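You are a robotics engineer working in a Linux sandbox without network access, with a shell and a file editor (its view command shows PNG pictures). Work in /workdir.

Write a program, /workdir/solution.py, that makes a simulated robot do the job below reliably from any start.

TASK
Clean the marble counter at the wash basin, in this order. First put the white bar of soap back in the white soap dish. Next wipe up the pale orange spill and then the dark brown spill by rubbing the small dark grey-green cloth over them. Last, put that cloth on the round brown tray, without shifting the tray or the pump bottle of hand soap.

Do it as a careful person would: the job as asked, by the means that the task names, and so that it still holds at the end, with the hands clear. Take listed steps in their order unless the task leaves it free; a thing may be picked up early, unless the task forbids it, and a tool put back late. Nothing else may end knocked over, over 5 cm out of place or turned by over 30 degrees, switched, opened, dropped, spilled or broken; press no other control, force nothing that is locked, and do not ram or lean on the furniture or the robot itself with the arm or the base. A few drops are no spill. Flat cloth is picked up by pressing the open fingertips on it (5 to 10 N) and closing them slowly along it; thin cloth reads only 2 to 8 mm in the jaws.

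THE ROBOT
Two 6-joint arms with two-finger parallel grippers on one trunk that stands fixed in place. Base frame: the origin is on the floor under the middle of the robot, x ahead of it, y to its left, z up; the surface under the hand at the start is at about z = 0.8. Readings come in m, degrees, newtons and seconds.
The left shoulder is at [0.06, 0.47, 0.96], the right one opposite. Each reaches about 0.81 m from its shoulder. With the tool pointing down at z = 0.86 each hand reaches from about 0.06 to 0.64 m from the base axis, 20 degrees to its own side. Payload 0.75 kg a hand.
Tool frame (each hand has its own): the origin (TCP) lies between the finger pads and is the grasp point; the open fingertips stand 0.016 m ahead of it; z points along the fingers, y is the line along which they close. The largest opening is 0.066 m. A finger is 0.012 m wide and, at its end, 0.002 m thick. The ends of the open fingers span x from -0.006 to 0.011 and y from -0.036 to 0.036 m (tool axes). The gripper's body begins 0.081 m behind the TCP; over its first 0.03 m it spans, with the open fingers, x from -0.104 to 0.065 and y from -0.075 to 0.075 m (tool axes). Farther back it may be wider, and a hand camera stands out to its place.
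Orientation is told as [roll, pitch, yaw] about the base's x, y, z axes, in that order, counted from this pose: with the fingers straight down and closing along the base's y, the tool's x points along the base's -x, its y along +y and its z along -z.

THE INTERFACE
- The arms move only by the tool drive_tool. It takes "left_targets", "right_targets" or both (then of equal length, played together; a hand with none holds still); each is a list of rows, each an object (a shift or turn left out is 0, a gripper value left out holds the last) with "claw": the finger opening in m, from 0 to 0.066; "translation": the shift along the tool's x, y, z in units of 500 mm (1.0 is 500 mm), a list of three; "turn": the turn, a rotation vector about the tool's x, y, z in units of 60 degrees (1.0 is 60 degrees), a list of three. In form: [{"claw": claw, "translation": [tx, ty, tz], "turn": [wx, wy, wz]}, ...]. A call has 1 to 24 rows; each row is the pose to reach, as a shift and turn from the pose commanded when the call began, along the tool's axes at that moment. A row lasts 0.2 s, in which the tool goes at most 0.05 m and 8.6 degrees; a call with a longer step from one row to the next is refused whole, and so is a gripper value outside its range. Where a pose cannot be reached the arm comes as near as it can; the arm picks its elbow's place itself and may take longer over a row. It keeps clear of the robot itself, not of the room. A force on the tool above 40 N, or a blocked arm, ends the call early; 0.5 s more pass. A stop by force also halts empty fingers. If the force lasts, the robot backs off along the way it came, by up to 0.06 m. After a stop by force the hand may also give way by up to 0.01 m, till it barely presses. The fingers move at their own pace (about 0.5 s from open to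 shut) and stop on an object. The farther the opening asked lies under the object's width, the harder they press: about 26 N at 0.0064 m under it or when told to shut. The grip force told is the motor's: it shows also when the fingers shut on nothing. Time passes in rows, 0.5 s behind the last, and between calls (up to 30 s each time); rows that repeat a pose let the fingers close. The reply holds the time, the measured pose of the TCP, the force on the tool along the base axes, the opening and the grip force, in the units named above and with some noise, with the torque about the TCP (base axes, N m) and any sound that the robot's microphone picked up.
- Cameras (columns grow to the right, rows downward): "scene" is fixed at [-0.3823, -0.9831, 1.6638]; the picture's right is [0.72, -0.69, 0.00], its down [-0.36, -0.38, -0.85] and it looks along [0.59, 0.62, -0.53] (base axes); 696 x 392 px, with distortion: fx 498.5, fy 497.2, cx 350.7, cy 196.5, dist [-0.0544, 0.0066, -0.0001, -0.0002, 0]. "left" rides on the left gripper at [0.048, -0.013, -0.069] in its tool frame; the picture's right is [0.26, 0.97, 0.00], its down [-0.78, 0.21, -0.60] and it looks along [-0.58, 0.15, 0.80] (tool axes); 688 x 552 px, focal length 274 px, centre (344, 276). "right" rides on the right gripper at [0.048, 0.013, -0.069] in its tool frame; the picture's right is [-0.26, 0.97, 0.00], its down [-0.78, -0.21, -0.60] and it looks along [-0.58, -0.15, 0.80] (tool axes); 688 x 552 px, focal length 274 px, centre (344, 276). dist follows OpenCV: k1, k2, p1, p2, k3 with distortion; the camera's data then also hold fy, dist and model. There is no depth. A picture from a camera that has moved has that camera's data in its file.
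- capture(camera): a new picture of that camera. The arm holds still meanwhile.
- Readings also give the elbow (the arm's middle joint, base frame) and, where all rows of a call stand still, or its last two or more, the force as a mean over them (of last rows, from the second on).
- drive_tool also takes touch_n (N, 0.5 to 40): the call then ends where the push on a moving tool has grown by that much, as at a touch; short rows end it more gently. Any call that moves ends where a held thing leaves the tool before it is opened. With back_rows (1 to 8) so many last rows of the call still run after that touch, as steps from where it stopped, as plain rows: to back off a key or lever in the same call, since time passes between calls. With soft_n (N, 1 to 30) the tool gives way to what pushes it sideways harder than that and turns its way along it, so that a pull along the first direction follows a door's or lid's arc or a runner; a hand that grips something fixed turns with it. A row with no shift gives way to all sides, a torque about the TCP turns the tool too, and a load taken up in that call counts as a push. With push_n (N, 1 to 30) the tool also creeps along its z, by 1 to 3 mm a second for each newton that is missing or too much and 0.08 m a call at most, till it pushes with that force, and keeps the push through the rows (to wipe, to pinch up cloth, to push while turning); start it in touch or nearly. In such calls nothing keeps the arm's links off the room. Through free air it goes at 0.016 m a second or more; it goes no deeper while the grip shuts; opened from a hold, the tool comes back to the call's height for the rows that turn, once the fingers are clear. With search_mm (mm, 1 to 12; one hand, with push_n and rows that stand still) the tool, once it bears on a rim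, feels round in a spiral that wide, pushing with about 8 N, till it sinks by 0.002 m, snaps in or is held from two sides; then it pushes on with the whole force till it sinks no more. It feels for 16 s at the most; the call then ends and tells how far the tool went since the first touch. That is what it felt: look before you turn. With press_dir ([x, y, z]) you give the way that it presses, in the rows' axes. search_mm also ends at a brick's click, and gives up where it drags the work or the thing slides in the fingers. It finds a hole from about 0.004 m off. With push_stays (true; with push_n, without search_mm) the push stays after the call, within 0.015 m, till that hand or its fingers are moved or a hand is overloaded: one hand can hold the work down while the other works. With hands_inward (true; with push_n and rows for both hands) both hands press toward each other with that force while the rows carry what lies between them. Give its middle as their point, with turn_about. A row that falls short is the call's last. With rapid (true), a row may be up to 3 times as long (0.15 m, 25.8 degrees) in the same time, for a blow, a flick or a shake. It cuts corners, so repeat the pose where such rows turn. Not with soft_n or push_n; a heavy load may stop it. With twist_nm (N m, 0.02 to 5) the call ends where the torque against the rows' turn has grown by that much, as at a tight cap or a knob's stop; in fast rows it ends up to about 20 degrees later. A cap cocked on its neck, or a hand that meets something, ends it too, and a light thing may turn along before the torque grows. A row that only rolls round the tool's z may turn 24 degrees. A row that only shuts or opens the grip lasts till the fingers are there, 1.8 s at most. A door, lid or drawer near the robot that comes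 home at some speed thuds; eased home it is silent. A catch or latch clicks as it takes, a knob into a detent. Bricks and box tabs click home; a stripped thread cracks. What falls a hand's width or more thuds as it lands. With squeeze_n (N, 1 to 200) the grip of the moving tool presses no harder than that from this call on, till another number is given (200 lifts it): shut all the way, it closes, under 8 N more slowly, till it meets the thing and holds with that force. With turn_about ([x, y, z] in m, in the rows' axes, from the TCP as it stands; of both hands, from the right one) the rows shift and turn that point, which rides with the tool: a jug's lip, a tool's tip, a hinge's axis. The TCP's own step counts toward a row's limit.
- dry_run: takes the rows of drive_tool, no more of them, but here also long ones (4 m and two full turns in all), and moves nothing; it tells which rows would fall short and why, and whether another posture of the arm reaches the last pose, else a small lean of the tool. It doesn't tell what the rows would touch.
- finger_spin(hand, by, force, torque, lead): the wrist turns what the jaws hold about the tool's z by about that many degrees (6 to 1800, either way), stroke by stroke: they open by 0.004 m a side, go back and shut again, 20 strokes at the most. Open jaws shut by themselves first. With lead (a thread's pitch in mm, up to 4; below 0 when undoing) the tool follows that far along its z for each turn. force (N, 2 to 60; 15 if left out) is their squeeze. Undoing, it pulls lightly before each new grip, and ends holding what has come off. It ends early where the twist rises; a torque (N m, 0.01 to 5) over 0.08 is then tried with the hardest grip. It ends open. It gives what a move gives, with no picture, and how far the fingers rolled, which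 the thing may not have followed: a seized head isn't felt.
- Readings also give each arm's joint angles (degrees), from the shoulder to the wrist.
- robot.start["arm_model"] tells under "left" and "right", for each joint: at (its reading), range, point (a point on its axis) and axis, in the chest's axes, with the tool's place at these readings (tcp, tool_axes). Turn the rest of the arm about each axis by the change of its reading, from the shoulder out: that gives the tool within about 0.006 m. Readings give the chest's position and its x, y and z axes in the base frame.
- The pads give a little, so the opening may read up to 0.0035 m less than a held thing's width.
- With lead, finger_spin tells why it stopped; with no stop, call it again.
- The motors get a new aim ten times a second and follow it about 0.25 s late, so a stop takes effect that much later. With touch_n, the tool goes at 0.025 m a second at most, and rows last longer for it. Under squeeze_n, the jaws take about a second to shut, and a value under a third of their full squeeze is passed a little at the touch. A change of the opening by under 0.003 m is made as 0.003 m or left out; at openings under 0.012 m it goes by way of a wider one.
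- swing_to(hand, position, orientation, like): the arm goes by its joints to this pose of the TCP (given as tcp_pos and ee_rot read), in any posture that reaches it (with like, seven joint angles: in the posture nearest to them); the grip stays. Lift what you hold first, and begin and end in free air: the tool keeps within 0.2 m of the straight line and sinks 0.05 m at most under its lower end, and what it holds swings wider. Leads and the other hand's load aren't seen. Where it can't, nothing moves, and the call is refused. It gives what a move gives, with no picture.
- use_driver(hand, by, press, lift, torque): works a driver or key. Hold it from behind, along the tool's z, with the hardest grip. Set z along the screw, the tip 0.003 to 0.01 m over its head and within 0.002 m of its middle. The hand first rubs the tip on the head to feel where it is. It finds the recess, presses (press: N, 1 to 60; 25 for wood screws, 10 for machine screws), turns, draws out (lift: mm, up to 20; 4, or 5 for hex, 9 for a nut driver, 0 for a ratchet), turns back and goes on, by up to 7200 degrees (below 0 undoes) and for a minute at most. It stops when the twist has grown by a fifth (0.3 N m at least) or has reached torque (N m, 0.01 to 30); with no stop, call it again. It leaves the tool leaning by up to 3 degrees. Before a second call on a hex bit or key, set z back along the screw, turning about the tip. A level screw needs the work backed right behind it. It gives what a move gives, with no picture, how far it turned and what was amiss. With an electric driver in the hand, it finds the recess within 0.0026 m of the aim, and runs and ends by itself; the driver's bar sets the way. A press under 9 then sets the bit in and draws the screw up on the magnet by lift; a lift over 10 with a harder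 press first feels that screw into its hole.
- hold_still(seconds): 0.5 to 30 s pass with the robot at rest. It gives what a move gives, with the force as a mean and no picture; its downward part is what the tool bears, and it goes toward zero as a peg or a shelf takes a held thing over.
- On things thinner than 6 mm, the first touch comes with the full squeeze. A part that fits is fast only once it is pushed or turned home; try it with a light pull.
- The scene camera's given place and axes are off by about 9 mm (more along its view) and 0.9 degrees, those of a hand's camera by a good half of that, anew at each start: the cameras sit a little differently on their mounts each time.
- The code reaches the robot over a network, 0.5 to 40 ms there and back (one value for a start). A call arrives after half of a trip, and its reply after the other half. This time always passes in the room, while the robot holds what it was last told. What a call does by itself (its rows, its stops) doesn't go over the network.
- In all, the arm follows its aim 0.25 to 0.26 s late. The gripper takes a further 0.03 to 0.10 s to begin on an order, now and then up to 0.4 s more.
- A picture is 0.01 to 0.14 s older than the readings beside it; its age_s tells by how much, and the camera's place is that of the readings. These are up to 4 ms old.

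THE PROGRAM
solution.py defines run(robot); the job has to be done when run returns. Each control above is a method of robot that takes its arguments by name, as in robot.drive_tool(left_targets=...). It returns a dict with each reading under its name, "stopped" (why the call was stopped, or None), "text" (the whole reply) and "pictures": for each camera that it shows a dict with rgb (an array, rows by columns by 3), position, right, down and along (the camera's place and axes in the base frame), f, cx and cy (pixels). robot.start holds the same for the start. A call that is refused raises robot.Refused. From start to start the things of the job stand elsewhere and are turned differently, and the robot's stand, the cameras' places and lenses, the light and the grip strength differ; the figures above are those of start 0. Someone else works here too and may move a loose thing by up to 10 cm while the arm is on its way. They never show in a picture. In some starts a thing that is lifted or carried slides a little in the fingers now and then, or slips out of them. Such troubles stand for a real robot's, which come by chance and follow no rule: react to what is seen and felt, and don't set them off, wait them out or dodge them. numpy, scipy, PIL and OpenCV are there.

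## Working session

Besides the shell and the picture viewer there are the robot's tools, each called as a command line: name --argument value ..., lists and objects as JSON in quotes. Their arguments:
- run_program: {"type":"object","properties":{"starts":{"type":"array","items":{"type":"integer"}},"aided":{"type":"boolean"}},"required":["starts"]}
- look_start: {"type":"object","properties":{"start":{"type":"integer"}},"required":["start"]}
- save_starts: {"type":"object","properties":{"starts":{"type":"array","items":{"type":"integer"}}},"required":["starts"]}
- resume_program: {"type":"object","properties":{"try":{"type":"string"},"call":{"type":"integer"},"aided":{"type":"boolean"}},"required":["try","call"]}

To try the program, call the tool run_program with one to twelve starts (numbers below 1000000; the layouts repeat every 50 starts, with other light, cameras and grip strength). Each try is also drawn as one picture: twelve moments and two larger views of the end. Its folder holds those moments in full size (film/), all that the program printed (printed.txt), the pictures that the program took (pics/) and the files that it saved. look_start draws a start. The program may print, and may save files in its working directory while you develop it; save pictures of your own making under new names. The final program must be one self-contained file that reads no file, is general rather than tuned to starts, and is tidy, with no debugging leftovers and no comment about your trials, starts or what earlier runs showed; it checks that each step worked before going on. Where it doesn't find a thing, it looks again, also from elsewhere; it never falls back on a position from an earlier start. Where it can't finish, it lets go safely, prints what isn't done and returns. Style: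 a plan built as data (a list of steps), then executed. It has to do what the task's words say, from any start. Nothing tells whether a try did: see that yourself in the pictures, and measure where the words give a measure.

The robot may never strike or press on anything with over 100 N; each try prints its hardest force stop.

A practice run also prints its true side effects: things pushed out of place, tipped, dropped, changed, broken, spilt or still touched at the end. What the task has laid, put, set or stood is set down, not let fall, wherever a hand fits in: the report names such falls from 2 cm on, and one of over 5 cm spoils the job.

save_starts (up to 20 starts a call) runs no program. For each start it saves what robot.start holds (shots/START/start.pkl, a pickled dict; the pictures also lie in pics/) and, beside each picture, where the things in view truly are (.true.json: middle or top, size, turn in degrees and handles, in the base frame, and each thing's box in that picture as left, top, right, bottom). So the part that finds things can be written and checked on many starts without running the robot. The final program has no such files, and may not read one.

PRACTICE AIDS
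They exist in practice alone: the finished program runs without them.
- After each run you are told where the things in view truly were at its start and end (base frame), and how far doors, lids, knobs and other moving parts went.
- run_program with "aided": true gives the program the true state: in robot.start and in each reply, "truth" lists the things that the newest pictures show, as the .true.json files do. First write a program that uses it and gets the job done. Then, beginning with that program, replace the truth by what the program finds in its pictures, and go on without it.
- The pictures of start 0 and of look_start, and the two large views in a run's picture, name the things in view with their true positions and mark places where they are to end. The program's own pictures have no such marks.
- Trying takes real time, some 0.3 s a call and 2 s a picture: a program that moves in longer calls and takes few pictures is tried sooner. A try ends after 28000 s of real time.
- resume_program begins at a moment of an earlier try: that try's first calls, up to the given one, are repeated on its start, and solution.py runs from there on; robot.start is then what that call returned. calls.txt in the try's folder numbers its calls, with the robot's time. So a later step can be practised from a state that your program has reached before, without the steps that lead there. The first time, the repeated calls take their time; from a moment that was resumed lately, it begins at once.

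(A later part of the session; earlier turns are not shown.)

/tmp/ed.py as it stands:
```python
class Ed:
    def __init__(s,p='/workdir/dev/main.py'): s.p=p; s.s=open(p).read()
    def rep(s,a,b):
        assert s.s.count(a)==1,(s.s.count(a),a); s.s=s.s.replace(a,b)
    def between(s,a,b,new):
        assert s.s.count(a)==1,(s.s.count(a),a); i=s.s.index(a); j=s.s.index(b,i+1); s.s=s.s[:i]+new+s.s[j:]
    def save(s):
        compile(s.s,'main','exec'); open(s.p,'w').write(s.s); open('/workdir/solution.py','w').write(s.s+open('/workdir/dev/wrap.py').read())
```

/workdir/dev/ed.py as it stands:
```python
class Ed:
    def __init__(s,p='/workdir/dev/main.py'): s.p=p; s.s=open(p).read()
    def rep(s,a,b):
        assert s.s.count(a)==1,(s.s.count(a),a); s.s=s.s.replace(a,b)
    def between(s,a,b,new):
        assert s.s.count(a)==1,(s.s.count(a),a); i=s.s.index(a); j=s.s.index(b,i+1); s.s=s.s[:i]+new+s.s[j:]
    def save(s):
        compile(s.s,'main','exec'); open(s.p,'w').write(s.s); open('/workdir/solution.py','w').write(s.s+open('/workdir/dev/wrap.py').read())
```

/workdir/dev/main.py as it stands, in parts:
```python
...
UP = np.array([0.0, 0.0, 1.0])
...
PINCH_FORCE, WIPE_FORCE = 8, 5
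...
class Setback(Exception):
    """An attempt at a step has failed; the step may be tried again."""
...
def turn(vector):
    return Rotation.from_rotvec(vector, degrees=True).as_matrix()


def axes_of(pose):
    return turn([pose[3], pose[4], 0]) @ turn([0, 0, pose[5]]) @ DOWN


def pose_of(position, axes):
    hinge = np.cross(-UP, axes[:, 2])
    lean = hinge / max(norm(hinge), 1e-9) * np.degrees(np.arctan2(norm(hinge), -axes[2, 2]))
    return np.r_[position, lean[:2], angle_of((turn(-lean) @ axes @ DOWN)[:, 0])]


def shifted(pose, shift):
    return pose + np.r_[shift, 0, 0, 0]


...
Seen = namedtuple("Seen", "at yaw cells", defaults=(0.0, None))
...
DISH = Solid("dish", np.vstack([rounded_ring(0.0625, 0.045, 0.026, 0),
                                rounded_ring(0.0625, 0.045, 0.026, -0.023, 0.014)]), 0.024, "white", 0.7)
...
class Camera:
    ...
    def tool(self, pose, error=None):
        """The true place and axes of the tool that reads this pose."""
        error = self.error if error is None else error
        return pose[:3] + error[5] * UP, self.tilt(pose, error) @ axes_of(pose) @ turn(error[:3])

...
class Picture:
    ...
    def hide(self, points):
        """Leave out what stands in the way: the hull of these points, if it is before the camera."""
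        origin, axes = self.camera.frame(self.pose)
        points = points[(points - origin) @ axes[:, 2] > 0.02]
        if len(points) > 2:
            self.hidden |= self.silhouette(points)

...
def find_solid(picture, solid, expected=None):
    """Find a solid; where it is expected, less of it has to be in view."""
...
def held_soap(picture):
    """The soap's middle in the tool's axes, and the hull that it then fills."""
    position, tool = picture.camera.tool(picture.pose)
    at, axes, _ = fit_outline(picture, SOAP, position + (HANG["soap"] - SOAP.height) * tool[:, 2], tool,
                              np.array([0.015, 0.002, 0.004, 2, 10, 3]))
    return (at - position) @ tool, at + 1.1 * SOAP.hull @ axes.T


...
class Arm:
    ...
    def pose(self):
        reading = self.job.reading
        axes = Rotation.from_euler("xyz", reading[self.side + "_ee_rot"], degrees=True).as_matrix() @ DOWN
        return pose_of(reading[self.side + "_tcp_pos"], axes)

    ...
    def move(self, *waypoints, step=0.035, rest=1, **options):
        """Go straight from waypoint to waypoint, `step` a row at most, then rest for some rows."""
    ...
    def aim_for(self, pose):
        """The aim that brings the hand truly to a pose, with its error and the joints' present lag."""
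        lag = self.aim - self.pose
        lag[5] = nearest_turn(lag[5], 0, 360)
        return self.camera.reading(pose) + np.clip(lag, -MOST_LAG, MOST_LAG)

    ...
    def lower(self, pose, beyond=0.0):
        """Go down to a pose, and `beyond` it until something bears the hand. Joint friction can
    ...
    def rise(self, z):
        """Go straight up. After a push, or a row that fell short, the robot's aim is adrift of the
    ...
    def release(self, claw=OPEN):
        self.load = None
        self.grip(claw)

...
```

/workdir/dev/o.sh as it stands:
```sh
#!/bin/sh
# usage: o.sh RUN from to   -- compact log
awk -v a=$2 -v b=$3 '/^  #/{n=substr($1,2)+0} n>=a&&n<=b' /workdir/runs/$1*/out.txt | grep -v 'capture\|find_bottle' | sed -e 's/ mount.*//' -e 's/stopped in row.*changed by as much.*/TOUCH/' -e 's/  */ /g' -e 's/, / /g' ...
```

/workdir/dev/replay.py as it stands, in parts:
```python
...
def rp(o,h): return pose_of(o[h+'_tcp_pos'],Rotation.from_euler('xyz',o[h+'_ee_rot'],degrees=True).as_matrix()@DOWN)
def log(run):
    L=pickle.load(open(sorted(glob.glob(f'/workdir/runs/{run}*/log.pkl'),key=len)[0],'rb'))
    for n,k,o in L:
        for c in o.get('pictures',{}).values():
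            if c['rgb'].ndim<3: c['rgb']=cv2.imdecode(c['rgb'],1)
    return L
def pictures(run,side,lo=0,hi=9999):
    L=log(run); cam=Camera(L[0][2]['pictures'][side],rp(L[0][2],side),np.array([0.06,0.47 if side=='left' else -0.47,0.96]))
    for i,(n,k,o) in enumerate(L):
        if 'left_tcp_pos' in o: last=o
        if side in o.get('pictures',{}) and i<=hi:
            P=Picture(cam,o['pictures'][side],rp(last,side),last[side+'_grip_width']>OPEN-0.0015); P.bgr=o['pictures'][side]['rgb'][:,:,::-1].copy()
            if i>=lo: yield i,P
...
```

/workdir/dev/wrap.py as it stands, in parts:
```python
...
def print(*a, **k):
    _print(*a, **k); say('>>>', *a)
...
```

```bash
cd /workdir; sed -i 's#/workdir/runs/$1\*/out.txt#/workdir/runs/$1/out.txt#' dev/o.sh; dev/o.sh 014_start5 14 96
```

```text
 find_solid dish None
 #15 t17.6 drive r 4 [0.359 -0.4168 1.0869] [0.4 15.8 10.3] F [15.7 4.6 6.0] w 0.066 
 find_solid dish [ 0.6641 -0.5325 0.824 ] 83.7 err [-0.1 0.1 0.3 0.7 0.3 -0.1]
 #17 t21.9 drive r 16 [0.6222 -0.5301 1.0] [-14.7 -0.1 83.4] F [1.1 -0.3 5.3] w 0.066 
 find_solid dish [ 0.6525 -0.4825 0.824 ] 83.0 err [-0.4 0.7 -3.4 4.2 0.5 -0.6]
 #19 t23.2 drive r 3 [0.6201 -0.4832 0.9905] [-12.5 1.6 80.2] F [-8.1 0.0 -0.1] w 0.066 
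 find_solid dish [ 0.6573 -0.475 0.824 ] 86.9 err [-0.4 0.5 -3.6 5.7 0.1 -0.3]
 #21 t24.6 drive r 3 [0.6368 -0.4744 0.9306] [-10.2 4.0 83.2] F [-21.6 -1.1 -1.3] w 0.066 
 find_solid dish [ 0.6591 -0.468 0.824 ] 87.9 err [-0.2 0.1 -3.6 7.5 -0.3 -0.2]
 #23 t26.0 drive r 3 [0.65 -0.4678 0.8828] [-9.4 6.4 84.7] F [-24.8 -1.2 -0.9] w 0.066 
 find_solid dish [ 0.6588 -0.4679 0.824 ] 88.6 err [-0.2 0.1 -3.6 7.7 -0.3 -0.2]
 #25 t28.3 drive r 8 [0.5641 -0.4703 1.0716] [-7.8 6.8 85.1] F [0.6 0.9 -6.4] w 0.066 
 #26 t31.9 drive r 15 [0.5168 -0.5509 1.0777] [0.6 -3.6 -9.7] F [23.1 -3.9 8.3] w 0.066 
 find_solid soap None
 soap_on_dish None
 #28 t34.4 drive r 7 [0.4166 -0.341 1.0909] [0.0 14.8 19.9] F [-11.8 -5.0 -10.4] w 0.066 
 find_solid soap [ 0.3379 -0.554 0.815 ] 30.5 err [-0.2 0.1 -3.6 7.7 -0.3 -0.2]
 #30 t37.3 drive r 10 [0.3386 -0.5538 0.9784] [-5.4 4.5 26.7] F [0.5 -1.2 6.6] w 0.066 
 find_solid soap [ 0.3385 -0.5653 0.815 ] 33.6 err [ 0.3 -0.1 -4.1 7.2 0.3 0.6]
 #32 t38.8 drive r 3 [0.3402 -0.5615 0.9036] [-5.1 5.2 29.1] F [2.4 0.9 6.5] w 0.066 
 find_solid soap [ 0.3377 -0.5623 0.815 ] 35.9 err [ 0.3 -0.1 -4.1 7.3 0.4 1.1]
 #34 t40.0 drive r 2 [0.3394 -0.5632 0.8619] [-4.5 5.5 31.6] F [1.9 0.3 6.6] w 0.066 
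 find_solid soap None
 #36 t41.0 drive r 2 [0.3302 -0.5612 0.8812] [-3.2 7.1 31.7] F [-0.1 -0.9 -10.7] w 0.066 
 find_solid soap None
>>> put the soap in the soap dish: the soap isnt where it was seen
 #38 t43.2 drive r 7 [0.3351 -0.5647 1.0806] [-3.3 7.0 31.9] F [1.0 1.1 -7.5] w 0.066 
 #39 t45.5 drive r 9 [0.3018 -0.5445 1.0876] [0.5 1.4 -16.3] F [11.0 -2.5 4.7] w 0.066 
 find_solid soap [ 0.3006 -0.6534 0.815 ] 29.5 err [ 0.3 -0.1 -4.1 7.3 0.4 1.1]
 #41 t48.6 drive r 11 [0.2977 -0.6498 0.978] [-4.0 5.3 24.5] F [0.1 -0.6 6.4] w 0.066 
 find_solid soap [ 0.3027 -0.6517 0.815 ] 31.4 err [ 0.1 -0.1 -4. 7.2 0.3 1.1]
 #43 t50.2 drive r 3 [0.3063 -0.6541 0.9023] [-3.3 6.5 26.9] F [1.5 -2.3 6.6] w 0.066 
 find_solid soap [ 0.3034 -0.6488 0.815 ] 33.0 err [-0. -0.1 -4. 7.3 0.3 1. ]
 #45 t51.4 drive r 2 [0.3055 -0.6466 0.8633] [-3.4 6.9 28.7] F [1.3 -2.2 6.6] w 0.066 
 find_solid soap [ 0.305 -0.6478 0.815 ] 33.5 err [-0.1 -0.3 -4. 7.6 0.3 0.5]
 #47 t52.5 drive r 2 [0.3045 -0.6463 0.8511] [-3.4 6.7 29.3] F [2.1 1.0 6.5] w 0.066 
 #48 t54.2 drive r 6 {touch_n: 6} [0.3039 -0.648 0.8231] [-3.6 7.1 29.5] F [2.3 -1.1 7.1] w 0.066 
 #49 t55.5 drive r 3 [0.3037 -0.6478 0.8227] [-3.5 7.1 29.5] F [-0.1 -0.2 5.9] w 0.0532 
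 #50 t56.6 drive r 3 [0.299 -0.6459 0.8889] [-2.1 8.4 30.0] F [1.8 0.0 -10.2] w 0.0532 
 #51 t60.1 drive r 15 [0.5346 -0.4346 0.902] [-0.3 -0.2 88.2] F [-17.5 -1.2 -2.4] w 0.0532 
 held_soap [-0.0036 -0.0006 0.0109] (400 3)
 find_solid dish None
 #53 t62.0 drive r 5 [0.4908 -0.4421 0.9691] [1.1 -0.1 88.6] F [17.9 2.6 -0.1] w 0.0532 
 held_soap [-0.0028 -0.0002 0.0107] (400 3)
 find_solid dish None
 #55 t65.4 drive r 13 [0.3058 -0.6457 0.8931] [0.6 -1.4 88.7] F [12.2 -6.8 -2.8] w 0.0532 
>>> put the soap in the soap dish: the soap dish isnt where it was seen
 #56 t66.9 drive r 16 {touch_n: 6} [0.3038 -0.6456 0.8831] [0.6 0.6 87.4] F [-4.5 3.3 -6.1] w 0.0532 TOUCH
 #57 t69.8 drive r 12 {touch_n: 9} [0.3098 -0.6396 0.8331] [0.0 1.3 87.3] F [1.0 -1.9 5.5] w 0.0532 
 #58 t71.1 drive r 3 [0.31 -0.6396 0.8327] [-0.1 1.4 87.3] F [1.0 -2.7 5.9] w 0.066 
 #59 t73.4 drive r 9 [0.2973 -0.6716 1.083] [1.3 0.5 87.6] F [0.1 1.5 -7.3] w 0.066 
 #60 t77.0 drive r 15 [0.3374 -0.5433 1.1105] [7.1 13.1 -5.1] F [-11.8 3.1 -9.1] w 0.066 
 find_solid dish [ 0.656 -0.4667 0.824 ] 86.9 err [-0.5 -0.3 -4.1 8. 0. 2.9]
 #62 t81.6 drive r 18 [0.6177 -0.449 1.0236] [11.2 -2.0 -97.2] F [-15.2 -1.1 -3.2] w 0.066 
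 find_solid dish [ 0.6588 -0.4636 0.824 ] 86.9 err [-0.4 -0.5 -4.2 8.1 0.3 3.4]
 #64 t83.2 drive r 3 [0.6404 -0.4535 0.967] [10.8 -2.0 -96.6] F [4.2 0.4 5.9] w 0.066 
 find_solid dish [ 0.6587 -0.4643 0.824 ] 87.8 err [-0.5 -0.5 -4.2 8.1 0.2 3.5]
 #66 t84.5 drive r 3 [0.6511 -0.4544 0.9149] [9.0 -2.6 -96.1] F [-28.3 -1.2 -4.1] w 0.066 
 find_solid dish [ 0.6586 -0.4652 0.824 ] 88.2 err [-0.5 -0.5 -4.2 8. 0.2 3. ]
 #68 t87.1 drive r 9 [0.5375 -0.4917 1.107] [7.2 -2.8 -96.1] F [0.9 0.9 -6.7] w 0.066 
 #69 t89.8 drive r 11 [0.2537 -0.6426 1.0892] [7.5 1.0 -33.0] F [9.3 -7.6 4.0] w 0.066 
 find_solid soap [ 0.3058 -0.6335 0.815 ] 87.2 err [-0.4 -0.6 -4.2 8. 0.2 2.5]
 #71 t93.5 drive r 14 [0.3098 -0.6299 0.9827] [-2.9 -3.1 -96.8] F [0.2 -0.7 7.3] w 0.066 
 find_solid soap [ 0.3112 -0.6402 0.815 ] 90.1 err [-0.4 -0.7 -4.2 7.9 0.3 2.1]
 #73 t95.2 drive r 3 [0.3152 -0.6288 0.9065] [-3.6 -2.6 -94.1] F [1.2 -1.7 6.1] w 0.066 
 find_solid soap [ 0.3116 -0.6384 0.815 ] 91.9 err [-0.4 -0.7 -4.2 8. 0.3 2.5]
 #75 t96.4 drive r 2 [0.3162 -0.6337 0.8658] [-3.8 -2.9 -91.9] F [2.4 -1.0 6.7] w 0.066 
 find_solid soap [ 0.3112 -0.638 0.815 ] 92.9 err [-0.4 -0.7 -4.2 8.1 0.3 3.6]
 #77 t97.7 drive r 2 [0.3125 -0.636 0.8514] [-4.0 -2.7 -91.1] F [2.0 0.9 6.5] w 0.066 
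 #78 t99.4 drive r 6 {touch_n: 6} [0.3127 -0.6364 0.8235] [-4.0 -2.7 -91.0] F [1.8 -2.1 6.3] w 0.066 
 #79 t100.9 drive r 3 [0.312 -0.6359 0.8224] [-4.1 -3.0 -91.1] F [-3.8 0.6 5.0] w 0.0532 
 #80 t102.0 drive r 3 [0.3039 -0.6417 0.8961] [-5.9 -2.0 -90.9] F [1.0 -0.3 -9.5] w 0.0532 
 #81 t105.5 drive r 15 [0.549 -0.4124 0.9423] [2.4 6.2 -88.7] F [-18.7 -3.2 -4.8] w 0.0532 
 held_soap [-0.0009 -0.0017 0.0104] (400 3)
 find_solid dish [ 0.6564 -0.4612 0.824 ] 89.6 err [-0.5 -0.6 -4.2 8.1 0.3 4.3]
 #83 t107.9 drive r 7 [0.6489 -0.4447 0.9385] [11.0 0.5 -92.7] F [-14.5 -0.7 -1.9] w 0.0532 
 #84 t109.0 drive r 3 [0.6616 -0.4553 0.8996] [9.8 -2.3 -95.7] F [-30.3 -2.6 -4.2] w 0.0532 
 #85 t109.9 drive r 2 [0.6626 -0.4532 0.8876] [9.4 -2.5 -95.5] F [-2.8 -0.3 3.2] w 0.0532 
 #86 t110.8 drive r 6 {touch_n: 6} [0.6611 -0.4532 0.8887] [9.0 -2.7 -95.5] F [-26.4 0.0 -3.8] w 0.0532 TOUCH
 #87 t112.0 drive r 15 {touch_n: 9} [0.6612 -0.4531 0.8898] [9.0 -2.7 -95.5] F [-25.4 -1.3 -4.6] w 0.0532 TOUCH
 #88 t115.9 drive r 15 {touch_n: 12} [0.6683 -0.4486 0.8353] [10.5 -2.5 -95.8] F [16.7 1.5 3.3] w 0.053 TOUCH
 #89 t117.2 drive r 3 [0.6683 -0.4485 0.8349] [10.5 -2.4 -95.8] F [15.3 0.6 1.9] w 0.062 
 #90 t118.6 drive r 4 [0.661 -0.459 0.9108] [8.7 -2.7 -95.7] F [0.2 0.8 -8.0] w 0.062 
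 #91 t119.7 drive r 3 [0.661 -0.4591 0.9139] [8.8 -2.7 -95.8] F [-1.6 0.1 -7.7] w 0.066 
 #92 t120.6 drive r 2 [0.6381 -0.4628 0.928] [10.4 -2.5 -95.4] F [29.7 1.5 2.1] w 0.066 
 find_solid dish [ 0.6631 -0.4627 0.824 ] 86.1 err [-0.4 -0.6 -4.2 8.2 0.2 4.9]
 soap_on_dish [ 0.6671 -0.4547 0.825 ] 90.0 err [-0.4 -0.6 -4.2 8.2 0.2 4.9]
 #94 t126.5 drive r 24 [0.2878 -0.1999 1.0928] [12.2 -34.5 34.6] F [8.8 9.2 6.3] w 0.066 
 #95 t127.8 drive r 4 [0.2501 -0.1583 1.0953] [-1.1 -41.8 59.4] F [6.8 8.7 6.3] w 0.066 
 find_spill pale orange spill [0.3611 0.0852 0.8 ] 0.0 806 err [-0.4 -0.6 -4.2 8.2 0.2 4.9]
 find_spill dark brown spill [0.48 0.1472 0.8 ] 0.0 971 err [-0.4 -0.6 -4.2 8.2 0.2 4.9]
```

```bash
cd /workdir; cat > /tmp/v.py <<'EOF'
from replay import *
L=log('014_start5')
for side in ['right']:
    aim=rp(L[0][2],side)
    for i,(n,k,o) in enumerate(L[:96]):
        if n=='drive_tool' and side+'_targets' in k:
            r=k[side+'_targets'][-1]; A=axes_of(aim)
            aim=pose_of(aim[:3]+A@np.array(r['translation'])*0.5, A@turn(np.array(r['turn'])*60))
            if i>=50: print(i,aim.round(3),(rp(o,side)-aim).round(3),o[side+'_joint angles'],'STOP' if o['stopped'] else '')
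            if o['stopped']: aim=rp(o,side)
print(L[86][2]['text']); print(L[81][2]['text'])
print(L[0][2]['arm_model']['right']['range'])
EOF
dev/py /tmp/v.py
```

```text
50 [ 0.3   -0.651  0.9   -7.403  5.328 29.894] [-0.001  0.005 -0.011  1.38   0.889  0.261] [-30.7, -0.2, 0.0, 125.6, -10.0, 57.3, -55.3] 
51 [ 0.535 -0.435  0.9   -0.    -0.    88.555] [ 0.     0.     0.002  0.19  -0.306 -0.355] [4.2, 27.4, 0.0, 81.5, 0.2, 70.7, -84.1] 
53 [ 0.489 -0.444  0.98  -0.    -0.    88.555] [ 0.001  0.002 -0.011  0.127  1.097  0.046] [3.6, 16.4, 0.0, 85.5, 0.2, 79.2, -85.1] 
55 [ 0.305 -0.648  0.9   -0.    -0.    88.555] [ 0.001  0.002 -0.007  1.413  0.568  0.152] [-36.1, -0.4, 0.0, 124.3, 0.9, 57.3, -125.3] 
56 [ 0.304 -0.65   0.825 -8.046  3.529 84.431] [-0.     0.004  0.059  7.474 -2.902  2.966] [-35.2, -0.1, 0.0, 126.3, -1.1, 53.9, -122.0] STOP
57 [ 0.306 -0.638  0.825 -0.572  0.627 87.397] [ 0.003 -0.002  0.008 -0.726 -0.565 -0.097] [-33.4, 6.6, 0.0, 130.0, -1.7, 42.7, -119.5] 
58 [ 0.306 -0.638  0.825 -0.572  0.627 87.397] [ 0.004 -0.002  0.008 -0.831 -0.661 -0.096] [-33.4, 6.6, 0.0, 130.2, -1.7, 42.4, -119.4] 
59 [ 0.295 -0.673  1.088 -0.572  0.627 87.397] [ 0.002  0.002 -0.005  0.127  0.693  0.197] [-39.6, -8.6, 0.0, 95.3, -1.2, 93.9, -127.3] 
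60 [ 0.339 -0.544  1.107  9.324 12.47  -6.025] [-0.002  0.001  0.003 -1.032 -0.125  0.108] [-17.7, -4.0, 0.0, 86.3, 4.5, 111.9, -10.7] 
62 [  0.62   -0.45    1.023  -2.561 -11.181 -97.273] [-0.002  0.001  0.001 -0.802  0.314  0.269] [3.6, 36.4, 0.0, 43.4, -4.0, 89.5, 100.2] 
64 [  0.639  -0.456   0.963  -2.373 -10.297 -96.764] [ 0.001  0.002  0.004 -0.831 -0.207  0.353] [2.9, 42.1, 0.0, 44.0, -3.7, 83.6, 99.3] 
66 [  0.65   -0.456   0.914  -2.509  -8.872 -95.968] [ 0.001  0.001  0.001 -1.012  0.194  0.072] [2.8, 47.5, 0.0, 43.7, -3.9, 80.2, 99.0] 
68 [  0.532  -0.495   1.122  -2.509  -8.872 -95.968] [ 0.006  0.003 -0.015 -1.026  2.006  0.044] [-1.2, 22.0, 0.0, 50.7, -3.4, 100.3, 93.8] 
69 [  0.251  -0.642   1.09    6.932  -3.58  -33.121] [ 0.002 -0.    -0.001 -0.1    0.329  0.056] [-47.1, -17.1, 0.0, 102.7, 7.0, 97.2, -13.4] 
71 [  0.309  -0.629   0.976  -1.852   3.865 -96.8  ] [ 0.001 -0.001  0.007 -0.88  -0.618 -0.078] [-30.0, -8.7, 0.0, 114.9, -4.1, 75.3, 68.0] 
73 [  0.314  -0.629   0.899  -1.766   4.6   -93.925] [ 0.001 -0.     0.008 -0.566 -0.822 -0.257] [-29.3, -1.5, 0.0, 122.8, -4.5, 60.9, 67.0] 
75 [  0.313  -0.633   0.857  -1.857   4.621 -92.109] [ 0.004 -0.001  0.009 -0.911 -0.725  0.113] [-29.7, 3.8, 0.0, 125.7, -5.4, 52.7, 65.6] 
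77 [  0.308  -0.636   0.843  -1.99    4.701 -91.135] [ 0.004 -0.     0.009 -0.628 -0.648 -0.059] [-30.5, 5.5, 0.0, 126.9, -5.6, 49.9, 64.4] 
78 [  0.308  -0.634   0.815  -1.99    4.701 -91.135] [ 0.004 -0.002  0.008 -0.635 -0.653  0.041] [-30.6, 9.7, 0.0, 128.3, -6.1, 44.4, 64.9] 
79 [  0.308  -0.634   0.815  -1.99    4.701 -91.135] [ 0.004 -0.002  0.007 -0.925 -0.542 -0.072] [-30.4, 9.8, 0.0, 128.6, -6.5, 44.0, 65.6] 
80 [  0.305  -0.645   0.9    -1.99    4.701 -91.135] [-0.001  0.004 -0.004  0.09   1.231  0.132] [-32.0, 0.3, 0.0, 123.1, -5.4, 60.8, 61.8] 
81 [  0.551  -0.41    0.943   7.645  -2.484 -88.845] [-0.002 -0.002 -0.    -1.395  0.22   0.015] [4.2, 26.8, 0.0, 74.7, 6.3, 75.8, 91.6] 
83 [  0.648  -0.447   0.938   0.737 -11.784 -93.124] [ 0.     0.002  0.001 -0.762  0.772  0.376] [2.6, 43.9, 0.0, 46.1, -0.5, 78.9, 95.4] 
84 [  0.662  -0.453   0.9    -2.341  -9.871 -95.605] [-0.    -0.002 -0.001 -0.899  0.343  0.102] [2.6, 50.4, 0.0, 41.4, -3.7, 78.8, 98.5] 
85 [  0.661  -0.451   0.885  -2.361  -9.312 -95.354] [ 0.001 -0.002  0.002 -1.006  0.19   0.059] [2.9, 51.6, 0.0, 41.4, -3.9, 78.1, 98.7] 
86 [  0.66   -0.447   0.858  -2.367  -9.156 -95.338] [ 0.001 -0.006  0.031 -1.161  0.451  0.05 ] [2.9, 51.6, 0.0, 41.2, -4.0, 78.7, 98.6] STOP
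87 [  0.664  -0.445   0.817  -3.528  -8.705 -95.287] [-0.002 -0.008  0.073 -0.    -0.     0.   ] [2.9, 51.6, 0.0, 40.9, -4.0, 79.0, 98.6] STOP
88 [  0.664  -0.445   0.817  -3.528  -8.705 -95.287] [ 0.004 -0.004  0.019  0.008 -1.495 -0.283] [3.3, 54.5, 0.0, 45.9, -4.3, 69.7, 100.0] STOP
89 [  0.668  -0.449   0.835  -3.521 -10.2   -95.57 ] [ 0.     0.    -0.     0.098 -0.01  -0.009] [3.3, 54.5, 0.0, 45.9, -4.3, 69.6, 100.0] 
90 [  0.662  -0.459   0.929  -3.521 -10.2   -95.57 ] [-0.001  0.    -0.018 -0.01   1.806  0.076] [2.3, 51.7, 0.0, 36.6, -3.8, 83.4, 98.0] 
91 [  0.662  -0.459   0.929  -3.521 -10.2   -95.57 ] [-0.001  0.    -0.015 -0.034  1.712 -0.022] [2.3, 51.7, 0.0, 36.1, -3.8, 83.9, 97.9] 
92 [  0.638  -0.463   0.941  -3.449 -11.661 -95.271] [-0.     0.    -0.013  0.008  1.537  0.099] [2.0, 41.7, 0.0, 52.2, -3.9, 76.1, 97.7] 
94 [  0.289  -0.201   1.097  31.273 -20.372  38.781] [-0.001  0.001 -0.004 -1.327 -0.215 -0.379] [47.0, -23.3, 0.0, 114.3, 6.3, 53.1, 6.4] 
95 [  0.251  -0.158   1.099  36.493 -21.636  58.892] [-0.001 -0.001 -0.004 -1.131 -0.675  0.088] [59.2, -24.0, 0.0, 116.7, -1.3, 45.5, 0.7] 
time: 110.8
left_tcp_pos: [0.3687, 0.3934, 1.0847]
left_ee_rot: [-1.1, 15.2, -14.1]
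left_contact_force: [0.1, 0.2, -1.5]
left_moment: [0.02, 0.0, 0.05]
left_grip_width: 0.066
left_grip_force: 0.1
left_joint angles: [13.4, 2.2, 0.0, 84.0, 0.9, 109.0, -0.4]
left_elbow: [0.1289, 0.4541, 1.257]
right_tcp_pos: [0.6611, -0.4532, 0.8887]
right_ee_rot: [9.0, -2.7, -95.5]
right_contact_force: [-26.4, 0.0, -3.8]
right_moment: [-0.05, -0.33, 0.0]
right_grip_width: 0.0532
right_grip_force: 32.8
right_joint angles: [2.9, 51.6, 0.0, 41.2, -4.0, 78.7, 98.6]
right_elbow: [0.3319, -0.456, 1.1001]
right joints allow a turn about the tool's z of: [70.0, -270.0]
chest position: [-0.0, -0.0, 0.96]
chest axes: [[1.0, 0.0, 0.0], [0.0, 1.0, 0.0], [0.0, 0.0, 1.0]]
stopped in row 2 (right hand): the force on the tool changed by as much as was asked; the commanded pose now lies on the row's line, as far along as the tool got
time: 105.5
left_tcp_pos: [0.3687, 0.3934, 1.0846]
left_ee_rot: [-1.0, 15.2, -14.1]
left_contact_force: [0.5, -0.2, -0.5]
left_moment: [0.0, -0.01, 0.05]
left_grip_width: 0.066
left_grip_force: 0.0
left_joint angles: [13.4, 2.2, 0.0, 84.0, 0.9, 109.0, -0.4]
left_elbow: [0.1289, 0.4541, 1.257]
right_tcp_pos: [0.549, -0.4124, 0.9423]
right_ee_rot: [2.4, 6.2, -88.7]
right_contact_force: [-18.7, -3.2, -4.8]
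right_moment: [-0.11, -0.38, 0.03]
right_grip_width: 0.0532
right_grip_force: 32.8
right_joint angles: [4.2, 26.8, 0.0, 74.7, 6.3, 75.8, 91.6]
right_elbow: [0.2481, -0.456, 1.2009]
right joints allow a turn about the tool's z of: [80.0, -260.0]
chest position: [-0.0, -0.0, 0.96]
chest axes: [[1.0, 0.0, 0.0], [0.0, 1.0, 0.0], [0.0, 0.0, 1.0]]
[[-175.0, 175.0], [-104.0, 70.0], [0.0, 0.0], [2.0, 178.0], [-175.0, 175.0], [-105.0, 126.0], [-175.0, 175.0]]
```

```bash
cd /workdir; cat > /tmp/e1.py <<'EOF'
from ed import Ed
e=Ed()
e.between('''        aim = shifted(self.aim_for(pose), -beyond * UP)
''','''    def rise(self, z):''','''        aim = shifted(self.aim_for(pose), -beyond * UP)
        for firmness, near_enough in DESCENTS:
            start = self.aim
            touched = self.move(aim, step=0.005, rest=0, touch_n=firmness)
            excess = self.camera.tool(self.pose)[0][2] - pose[2]
            if touched:
                share = np.interp(self.pose[2], [aim[2], start[2]], [1, 0])
                self.aim, self.adrift = start + share * (aim - start), True
                self.aim[2] = self.pose[2]
            if not touched or excess < near_enough:
                break
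        return excess

''')
e.rep('''PINCH_FORCE, WIPE_FORCE = 8, 5
''','''PINCH_FORCE, WIPE_FORCE = 8, 5
MOST_FALL = 0.018                   # a thing isn't let go higher over its place than this
# The tries of a descent: the force that ends it, and how near its goal that counts as arrived.
DESCENTS = [(6, 0.003), (9, 0.003), (12, MOST_FALL), (18, 0)]
''')
e.rep('''After a push, or a row that fell short, the robot's aim is adrift of the
        one kept here; then the hand goes by its readings and the aim is set anew."""''','''After a touch, a push or a row that fell short, the robot's aim is adrift
        of the one kept here; then the hand goes by its readings and the aim is set anew."""''')
e.rep("self.aim[3:]], beyond=0.005)","self.aim[3:]], beyond=0.015)")
e.rep('''        arm.lower(pose, beyond=0.008)
''','''        if arm.lower(pose, beyond=0.008) > MOST_FALL:
            raise Setback("the soap doesn't get down into the dish")
''')
e.rep('''        arm.lower(pose)
        arm.release()
''','''        if arm.lower(pose) > MOST_FALL:
            raise Setback("the cloth doesn't get down to its place")
        arm.release()
''')
e.save()
EOF
dev/py /tmp/e1.py; cat > /tmp/v.py <<'EOF'
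from replay import *
for run,ids,err,d in (('014_start18',(57,59,86,88),[0.3,-0.1,-3.2,1.4,0.6,0.0015],Seen(np.array([0.5987,-0.561,0.824]),77)),('014_start5',(52,54),[-0.1,-0.3,-4,7.6,0.3,0.0005],Seen(np.array([0.6588,-0.4679,0.824]),88.6))):
  for i,P in pictures(run,'right',min(ids),max(ids)):
    if i in ids:
        P.camera.error=np.array(err); P.camera.sightings=[]
        m,hull=held_soap(P); P.hide(hull)
        print(run,i,find_solid(P,DISH,d))
EOF
dev/py /tmp/v.py; cat dev/spillview.py dev/tint.py
```

```text
014_start18 57 Seen(at=array([ 0.6001, -0.5588,  0.824 ]), yaw=np.float64(78.50606240123427), cells=None)
014_start18 59 Seen(at=array([ 0.6003, -0.5584,  0.824 ]), yaw=np.float64(78.42359079869999), cells=None)
014_start18 86 Seen(at=array([ 0.6   , -0.5585,  0.824 ]), yaw=np.float64(78.10501357535614), cells=None)
014_start18 88 Seen(at=array([ 0.6007, -0.5586,  0.824 ]), yaw=np.float64(78.63109178816933), cells=None)
014_start5 52 Seen(at=array([ 0.6627, -0.4677,  0.824 ]), yaw=np.float64(87.11200070350694), cells=None)
014_start5 54 Seen(at=array([ 0.6579, -0.4632,  0.824 ]), yaw=np.float64(89.475052568618), cells=None)
from replay import *
import re,sys
ims=[]
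for run in sys.argv[1:]:
    out=open(glob.glob(f'/workdir/runs/{run}/out.txt')[0]).read().split('\n')
    # calls after which stains / right find_cloth were logged
    n=0; marks=[]; sp={}
    for l in out:
        m=re.match(r'  #(\d+) (\w+)( right| left)?',l)
        if m: n=int(m[1]); cam=m[3]
        if 'find_spill' in l and cam==' right' and '[' in l:
            sp['o' if 'orange' in l else 'b']=np.array([float(x) for x in l.split('[')[1].split(']')[0].split()]); first=n
        if 'stains' in l: marks.append(n)
    marks=[first]+marks
    mid=(sp['o']+sp['b'])/2
    places=grid(mid,0.15,0.001)[::-1,::-1][40:260]
    L=log(run)
    row=[]
    for n,P in pictures(run,'right',first,marks[-1]):
        if n in marks:
            P.camera.error=np.array([float(x) for x in [l for l in out if 'find_spill' in l][-1].split('err [')[1].split(']')[0].split()])*[1,1,1,1,1,1e-3]
            im=np.dstack([P.from_above(P.bgr[...,c],places,0.8) for c in range(3)]).astype(np.uint8)
            tint=P.from_above(P.red-P.blue+0.12*P.light,places,0.8)
            row.append(label(im,f'{run[4:]} {n}'))
    row=row[:1]+row[-2:]+[cv2.cvtColor(np.clip(128+tint*800,0,255).astype(np.uint8),cv2.COLOR_GRAY2BGR)]
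    ims+=row
    print(run,len(marks)-1)
sheet(ims,'/workdir/viz/a.png',cols=4,scale=1)
from replay import *
import re,sys
run=sys.argv[1]
out=open(glob.glob(f'/workdir/runs/{run}/out.txt')[0]).read().split('\n')
n=0; marks=[]; sp={}
for l in out:
    m=re.match(r'  #(\d+) (\w+)( right| left)?',l)
    if m: n=int(m[1]); cam=m[3]
    if 'find_spill' in l and cam==' right' and '[' in l:
        sp['o' if 'orange' in l else 'b']=np.array([float(x) for x in l.split('[')[1].split(']')[0].split()]); first=n
    if 'stains' in l: marks.append(n)
marks=[first]+marks
mid=(sp['o']+sp['b'])/2
places=grid(mid,0.15,0.001)[::-1,::-1]
a=[];b=[]
for n,P in pictures(run,'right',first,marks[-1]):
    if n in marks:
        P.camera.error=np.array([float(x) for x in [l for l in out if 'find_spill' in l][-1].split('err [')[1].split(']')[0].split()])*[1,1,1,1,1,1e-3]
        im=np.dstack([P.from_above(P.bgr[...,c],places,0.8) for c in range(3)]).astype(np.uint8)
        tint=cv2.GaussianBlur(P.from_above(P.red-P.blue+0.12*P.light,places,0.8),(0,0),1.5)
        a.append(label(im,f'{n}')); b.append(cv2.cvtColor(np.clip(128+tint*1500,0,255).astype(np.uint8),cv2.COLOR_GRAY2BGR))
        for k in 'ob':
            d=norm(places-sp[k][:2],axis=-1); print(n,k,'in %.3f ring %.3f'%(tint[d<0.025].mean(),np.median(tint[(d>0.055)&(d<0.07)])),end='  ')
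        print()
sheet(a+b,'/workdir/viz/a.png',cols=len(a),scale=0.85)
```

View /workdir/runs/014_start9/film.png

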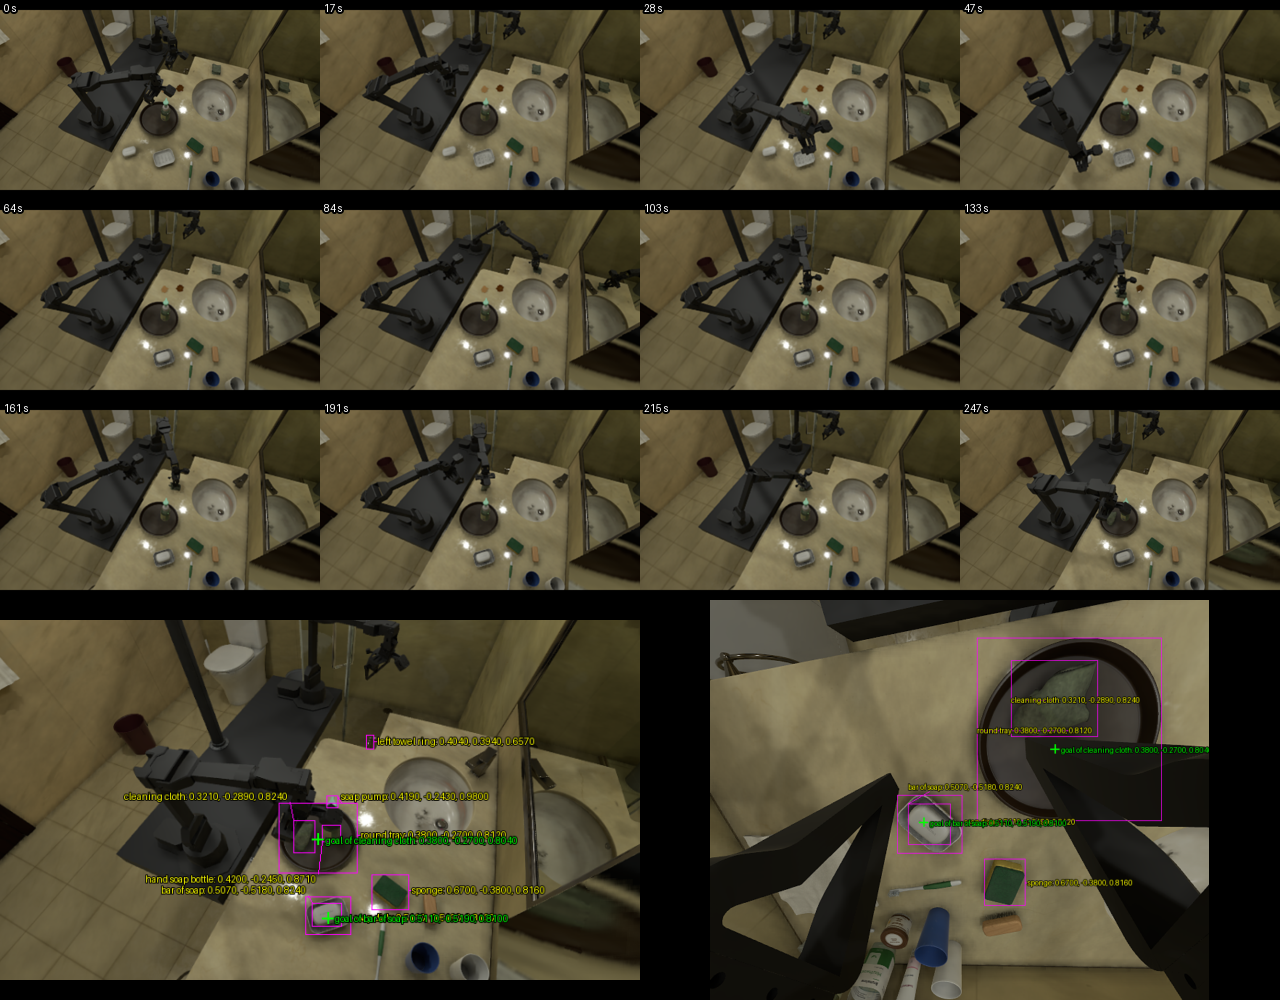

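```bash
cd /workdir; ls runs/014_start9/film runs/014_start9/pics | head -80; dev/o.sh 014_start9 56 150
```

```text
runs/014_start9/film:
00_0s.png
01_17s.png
02_28s.png
03_47s.png
04_64s.png
05_84s.png
06_103s.png
07_133s.png
08_161s.png
09_191s.png
10_215s.png
11_247s.png

runs/014_start9/pics:
000_left.json
000_left.png
000_right.json
000_right.png
000_scene.json
000_scene.png
004_left.json
004_left.png
007_left.json
007_left.png
009_left.json
009_left.png
011_left.json
011_left.png
016_right.json
016_right.png
019_right.json
019_right.png
021_right.json
021_right.png
024_right.json
024_right.png
026_right.json
026_right.png
028_right.json
028_right.png
032_right.json
032_right.png
034_right.json
034_right.png
037_right.json
037_right.png
039_right.json
039_right.png
041_right.json
041_right.png
043_right.json
043_right.png
046_right.json
046_right.png
053_right.json
053_right.png
064_right.json
064_right.png
067_right.json
067_right.png
069_left.json
069_left.png
071_left.json
071_left.png
074_left.json
074_left.png
080_left.json
080_left.png
108_right.json
108_right.png
130_right.json
130_right.png
140_right.json
140_right.png
143_right.json
143_right.png
145_right.json
145_right.png
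147_right.json
 find_spill pale orange spill [0.3182 0.0114 0.8 ] 0.0 746 err [-0.3 0.2 3. -0. -0.1 1.3]
 find_spill dark brown spill [0.4369 0.0695 0.8 ] 0.0 941 err [-0.3 0.2 3. -0. -0.1 1.3]
 #57 t65.2 drive l 2 [0.3724 0.3912 1.085] [-0.9 15.4 -14.2] F [2.8 0.3 1.7] w 0.066 
 find_cloth [0.6944 0.414 0.812 ] 0.0 2552 err [-0.2 -0. 2.9 0.4 -0. -0.5]
 #59 t68.1 drive l 11 [0.6144 0.4203 0.9813] [-2.3 -24.8 -1.4] F [9.4 -1.8 5.7] w 0.066 
 find_cloth [0.6941 0.4141 0.812 ] 0.0 2542 err [-0.2 -0. 2.9 0.4 0. -0.5]
 #61 t69.3 drive l 3 [0.6417 0.4187 0.9153] [-2.1 -24.5 -1.3] F [-21.8 3.0 -0.9] w 0.066 
 find_cloth [0.696 0.4143 0.812 ] 0.0 2538 err [-0.2 -0. 2.9 0.4 0. -0.5]
 #63 t70.7 drive l 4 [0.6893 0.4144 0.86] [-2.1 -25.0 -1.4] F [-27.8 3.6 0.4] w 0.066 
 #64 t72.4 drive l 8 {touch_n: 6} [0.6906 0.4139 0.8464] [-2.0 -24.7 -1.6] F [-7.0 1.1 -2.8] w 0.066 TOUCH
 #65 t73.4 drive l 3 {touch_n: 9} [0.6901 0.4146 0.8461] [-1.8 -24.5 -1.6] F [0.2 0.6 0.5] w 0.066 TOUCH
 #66 t74.6 drive l 3 {touch_n: 12} [0.6898 0.4143 0.8453] [-1.8 -24.4 -1.6] F [-14.7 1.4 -2.3] w 0.066 TOUCH
 cloth_share 0.9792060491493384
 #68 t77.6 drive l 12 {push_n: 8} [0.6962 0.4133 0.827] [-1.9 -26.4 -1.5] F [0.2 1.3 9.4] w 0.066 
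 #69 t84.3 drive l 16 {push_n: 8} [0.6995 0.4114 0.8263] [-2.2 -27.3 -1.8] F [-4.3 -0.8 12.0] w 0.015 
 #70 t85.6 drive l 4 [0.6888 0.412 0.8493] [-1.9 -22.4 -2.0] F [-3.7 -0.2 -9.6] w 0.0145 
 #71 t86.7 drive l 3 [0.6908 0.4123 0.9003] [-1.9 -22.3 -2.1] F [-3.8 -0.3 -9.4] w 0.0145 
 #72 t87.6 swing l 0 [0.6888 0.4153 0.8725] [-1.0 -23.3 -2.5] F [27.6 -2.6 0.1] w 0.0145 
 #73 t92.9 drive l 24 [0.2645 0.0569 0.8925] [-6.2 -1.0 25.4] F [-7.5 16.2 -1.1] w 0.0143 
 #74 t93.6 drive l 1 [0.2645 0.0556 0.8929] [-6.2 -1.0 25.4] F [-6.6 18.1 -1.4] w 0.0143 
 #75 t94.7 drive l 3 [0.2677 0.0449 0.858] [-7.6 0.1 29.1] F [0.8 -3.5 4.7] w 0.0143 
 #76 t96.5 drive l 6 {touch_n: 6} [0.2663 0.0502 0.8349] [-7.6 0.2 30.0] F [1.7 -4.7 8.8] w 0.0143 
 #77 t97.8 drive l 4 {push_n: 5} [0.2663 0.0497 0.8338] [-7.7 0.2 30.0] F [2.2 -6.1 10.3] w 0.0141 
 #78 t103.1 drive l 24 {push_n: 5} [0.3471 -0.0117 0.8319] [-7.5 0.5 30.2] F [-11.0 19.9 9.4] w 0.0143 
 #79 t108.4 drive l 24 {push_n: 5} [0.3386 0.0271 0.8311] [-8.3 0.4 30.2] F [12.0 -18.1 10.6] w 0.0141 
 #80 t113.7 drive l 24 {push_n: 5} [0.2876 0.0121 0.8318] [-7.5 0.3 30.2] F [-8.6 17.5 9.5] w 0.0143 
 #81 t119.1 drive l 24 {push_n: 5} [0.3315 -0.0294 0.8314] [-8.3 0.4 30.1] F [10.7 -23.4 11.1] w 0.0141 
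 #82 t124.4 drive l 24 {push_n: 5} [0.3255 0.0726 0.8305] [-8.1 0.3 30.2] F [10.1 -16.8 10.4] w 0.0141 
 #83 t129.7 drive l 24 {push_n: 5} [0.328 -0.021 0.8315] [-7.5 0.4 30.3] F [-10.6 20.1 9.6] w 0.0143 
 #84 t132.6 drive l 12 {push_n: 5} [0.32 -0.0526 0.8322] [-7.5 0.3 30.5] F [-11.6 24.7 9.0] w 0.0143 
 #85 t133.9 drive l 4 [0.3183 -0.0485 0.8638] [-4.0 0.1 30.6] F [-3.5 7.3 -8.7] w 0.0143 
 #86 t134.8 drive l 2 [0.3185 -0.0487 0.8964] [-3.7 0.1 30.7] F [-1.6 2.8 -8.3] w 0.0143 
 #87 t135.7 swing l 0 [0.3191 -0.0525 0.8791] [-5.1 0.2 30.5] F [12.8 -23.6 2.6] w 0.0143 
 #88 t138.0 drive l 9 [0.269 0.109 0.8821] [-4.7 -0.5 26.5] F [8.6 -16.1 -2.3] w 0.0143 
 stains []
 #90 t138.8 drive l 1 [0.2689 0.1093 0.8821] [-4.7 -0.5 26.5] F [7.8 -16.8 -3.0] w 0.0143 
 #91 t140.7 drive l 7 [0.3735 0.1111 0.8927] [-12.9 -4.3 26.7] F [-10.9 12.1 0.2] w 0.0143 
 #92 t142.1 drive l 3 [0.3787 0.1043 0.8577] [-15.6 -3.7 29.6] F [2.6 -3.2 5.2] w 0.0141 
 #93 t143.8 drive l 6 {touch_n: 6} [0.3791 0.1069 0.8335] [-15.1 -3.7 30.0] F [-0.9 -0.4 7.9] w 0.0141 
 #94 t145.1 drive l 4 {push_n: 5} [0.3802 0.1063 0.8321] [-15.4 -3.7 30.0] F [0.8 -0.7 9.9] w 0.0141 
 #95 t150.4 drive l 24 {push_n: 5} [0.465 0.049 0.8309] [-15.4 -3.9 30.3] F [-15.0 17.6 8.7] w 0.0141 
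 #96 t155.8 drive l 24 {push_n: 5} [0.4542 0.0851 0.8304] [-16.1 -4.1 30.1] F [14.6 -16.4 10.5] w 0.0139 
 #97 t161.1 drive l 24 {push_n: 5} [0.3998 0.0699 0.8305] [-15.4 -3.9 30.2] F [-11.1 16.8 10.7] w 0.0143 
 #98 t166.4 drive l 24 {push_n: 5} [0.4476 0.0291 0.8305] [-16.2 -3.9 30.2] F [15.7 -19.1 10.8] w 0.0141 
 #99 t171.7 drive l 24 {push_n: 5} [0.4446 0.1331 0.83] [-16.1 -3.9 30.2] F [13.3 -15.2 9.0] w 0.0141 
 #100 t177.0 drive l 24 {push_n: 5} [0.4436 0.0379 0.8309] [-15.4 -3.8 30.5] F [-14.3 18.2 8.6] w 0.0143 
 #101 t179.9 drive l 12 {push_n: 5} [0.433 0.005 0.8311] [-15.4 -3.8 30.4] F [-14.5 20.9 9.5] w 0.0143 
 #102 t181.2 drive l 4 [0.4275 0.0094 0.86] [-11.6 -3.3 30.4] F [-1.0 3.6 -9.2] w 0.0143 
 #103 t182.3 drive l 3 [0.4297 0.0068 0.8979] [-11.5 -3.3 30.4] F [-2.2 2.3 -10.0] w 0.0143 
 #104 t183.2 swing l 0 [0.4308 0.0038 0.8818] [-13.2 -3.5 30.2] F [12.5 -15.6 2.4] w 0.0143 
 #105 t185.5 drive l 9 [0.3885 0.168 0.8839] [-12.2 -3.9 27.3] F [11.6 -12.9 -4.6] w 0.0143 
 stains []
 #107 t186.3 drive l 1 [0.3883 0.1682 0.8839] [-12.2 -3.9 27.3] F [10.7 -12.3 -4.9] w 0.0143 
 #108 t190.2 drive l 17 [0.3188 0.0146 0.8923] [-0.5 0.9 -56.1] F [-12.5 22.4 -2.4] w 0.0139 
 #109 t191.1 drive l 2 [0.3222 0.0069 0.8688] [-0.8 -0.3 -58.0] F [2.8 -5.5 5.9] w 0.0139 
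 #110 t192.9 drive l 6 {touch_n: 6} [0.3185 0.0098 0.842] [-0.8 -0.1 -58.2] F [3.3 -3.3 5.6] w 0.0139 
 #111 t195.2 drive l 3 [0.3194 0.0104 0.8414] [-0.7 0.0 -57.9] F [3.2 -5.1 -0.5] w 0.066 
 #112 t196.9 drive l 6 [0.3158 0.0106 0.9205] [-0.4 2.9 -58.9] F [-1.6 2.3 -9.0] w 0.066 
 #113 t198.4 drive l 5 [0.2891 0.0552 1.065] [-0.4 2.6 -59.0] F [-0.9 2.9 -10.3] w 0.066 
 #114 t200.8 drive l 9 [0.3701 0.3894 1.0783] [-0.3 16.5 -14.2] F [8.0 -2.7 1.2] w 0.066 
 find_cloth [0.3186 0.0233 0.812 ] 0.0 1481 err [-0.3 0.2 3. -0. -0.1 1.3]
 #116 t202.8 drive r 6 [0.2704 -0.3299 1.1573] [-0.3 -13.5 33.6] F [-7.8 -3.3 -11.4] w 0.066 
 find_solid tray [ 0.376 -0.2701 0.824 ] 0.2 err [-0.4 0.1 3. -0. -0.1 1.5]
 #118 t205.2 drive r 8 [0.2754 -0.0628 1.0922] [-0.8 -9.6 62.1] F [-8.1 -17.2 -10.0] w 0.066 
 find_cloth [0.3177 0.0203 0.812 ] 0.0 1475 err [-0.3 0.1 3. -0.1 -0.1 1.5]
 #120 t206.8 drive r 4 [0.2806 -0.049 0.967] [-1.5 -22.9 66.0] F [8.3 16.4 0.1] w 0.066 
 find_cloth [0.3204 0.0207 0.812 ] 0.0 1580 err [-0.3 0.2 3. -0.1 -0.1 1.4]
 #122 t208.1 drive r 3 [0.295 -0.0248 0.929] [-1.7 -27.1 65.4] F [-0.2 0.4 5.9] w 0.066 
 find_cloth [0.3215 0.0231 0.812 ] 0.0 1633 err [-0.3 0.1 3. -0.1 -0.1 1.3]
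 #124 t209.9 drive r 5 [0.3171 0.0103 0.8568] [-1.9 -24.5 65.5] F [-7.2 -14.5 1.9] w 0.066 
 #125 t211.8 drive r 7 {touch_n: 6} [0.3201 0.0202 0.8301] [-1.4 -25.3 65.0] F [-7.7 -11.7 6.3] w 0.066 
 cloth_share 0.9565217391304348
 #127 t214.8 drive r 12 {push_n: 8} [0.3221 0.0245 0.8251] [-1.3 -26.6 64.9] F [-3.9 -7.0 12.5] w 0.066 
 #128 t220.9 drive r 16 {push_n: 8} [0.3233 0.0268 0.823] [-1.4 -27.2 64.9] F [-1.8 -3.0 12.5] w 0.0211 
 #129 t222.2 drive r 4 [0.3178 0.0162 0.8594] [-1.3 -22.8 64.9] F [1.0 -0.4 -10.2] w 0.0204 
 #130 t223.3 drive r 3 [0.3193 0.0195 0.9007] [-1.3 -22.7 64.9] F [0.4 0.3 -10.2] w 0.0204 
 #131 t224.1 swing r 0 [0.319 0.0213 0.8919] [-0.8 -24.7 64.5] F [2.8 5.6 3.1] w 0.0204 
 #132 t227.6 drive r 15 [0.2585 -0.3193 0.8935] [-20.8 -0.6 122.4] F [10.1 8.3 -3.5] w 0.0194 
 #133 t228.4 drive r 1 [0.2583 -0.3196 0.8933] [-20.8 -0.5 122.5] F [9.4 8.9 -1.5] w 0.0194 
 #134 t229.9 drive r 5 [0.3057 -0.2882 0.8944] [-21.1 0.3 125.3] F [-10.7 -6.1 1.2] w 0.0194 
 #135 t230.8 drive r 2 [0.3157 -0.2845 0.8717] [-23.1 1.0 126.4] F [0.5 -0.1 7.0] w 0.0194 
 #136 t232.5 drive r 6 {touch_n: 6} [0.3131 -0.2869 0.8419] [-22.3 1.0 126.7] F [1.9 0.3 7.5] w 0.0194 
 #137 t233.8 drive r 3 [0.3129 -0.2873 0.8415] [-22.1 1.5 127.9] F [-0.4 -2.9 3.9] w 0.0658 
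 #138 t235.6 drive r 6 [0.2841 -0.309 0.932] [-20.3 1.5 127.8] F [1.9 0.6 -10.5] w 0.0658 
 #139 t237.1 drive r 5 [0.2876 -0.3051 1.0759] [-20.3 1.5 127.7] F [2.4 1.6 -7.4] w 0.0658 
 #140 t241.4 drive r 19 [0.3543 -0.4167 1.0851] [0.3 15.5 10.5] F [-12.9 -1.9 -9.2] w 0.0658 
 #141 t243.3 drive r 7 [0.2787 -0.3335 1.1443] [0.2 -11.9 32.3] F [10.3 4.4 10.5] w 0.0658 
 find_solid tray [ 0.376 -0.2691 0.824 ] 1.2 err [-0.3 0.1 3. -0.1 -0.2 1.4]
 find_cloth [ 0.3237 -0.2824 0.812 ] 0.0 1910 err [-0.3 0.1 3. -0.1 -0.2 1.4]
 #143 t244.8 drive l 2 [0.3683 0.3905 1.0814] [0.1 16.2 -14.1] F [3.6 -1.2 -0.1] w 0.066 
 #144 t246.7 drive r 7 [0.3553 -0.4162 1.0875] [0.2 15.5 10.4] F [-13.8 -2.0 -7.7] w 0.0658 
>>> The job is done.
```

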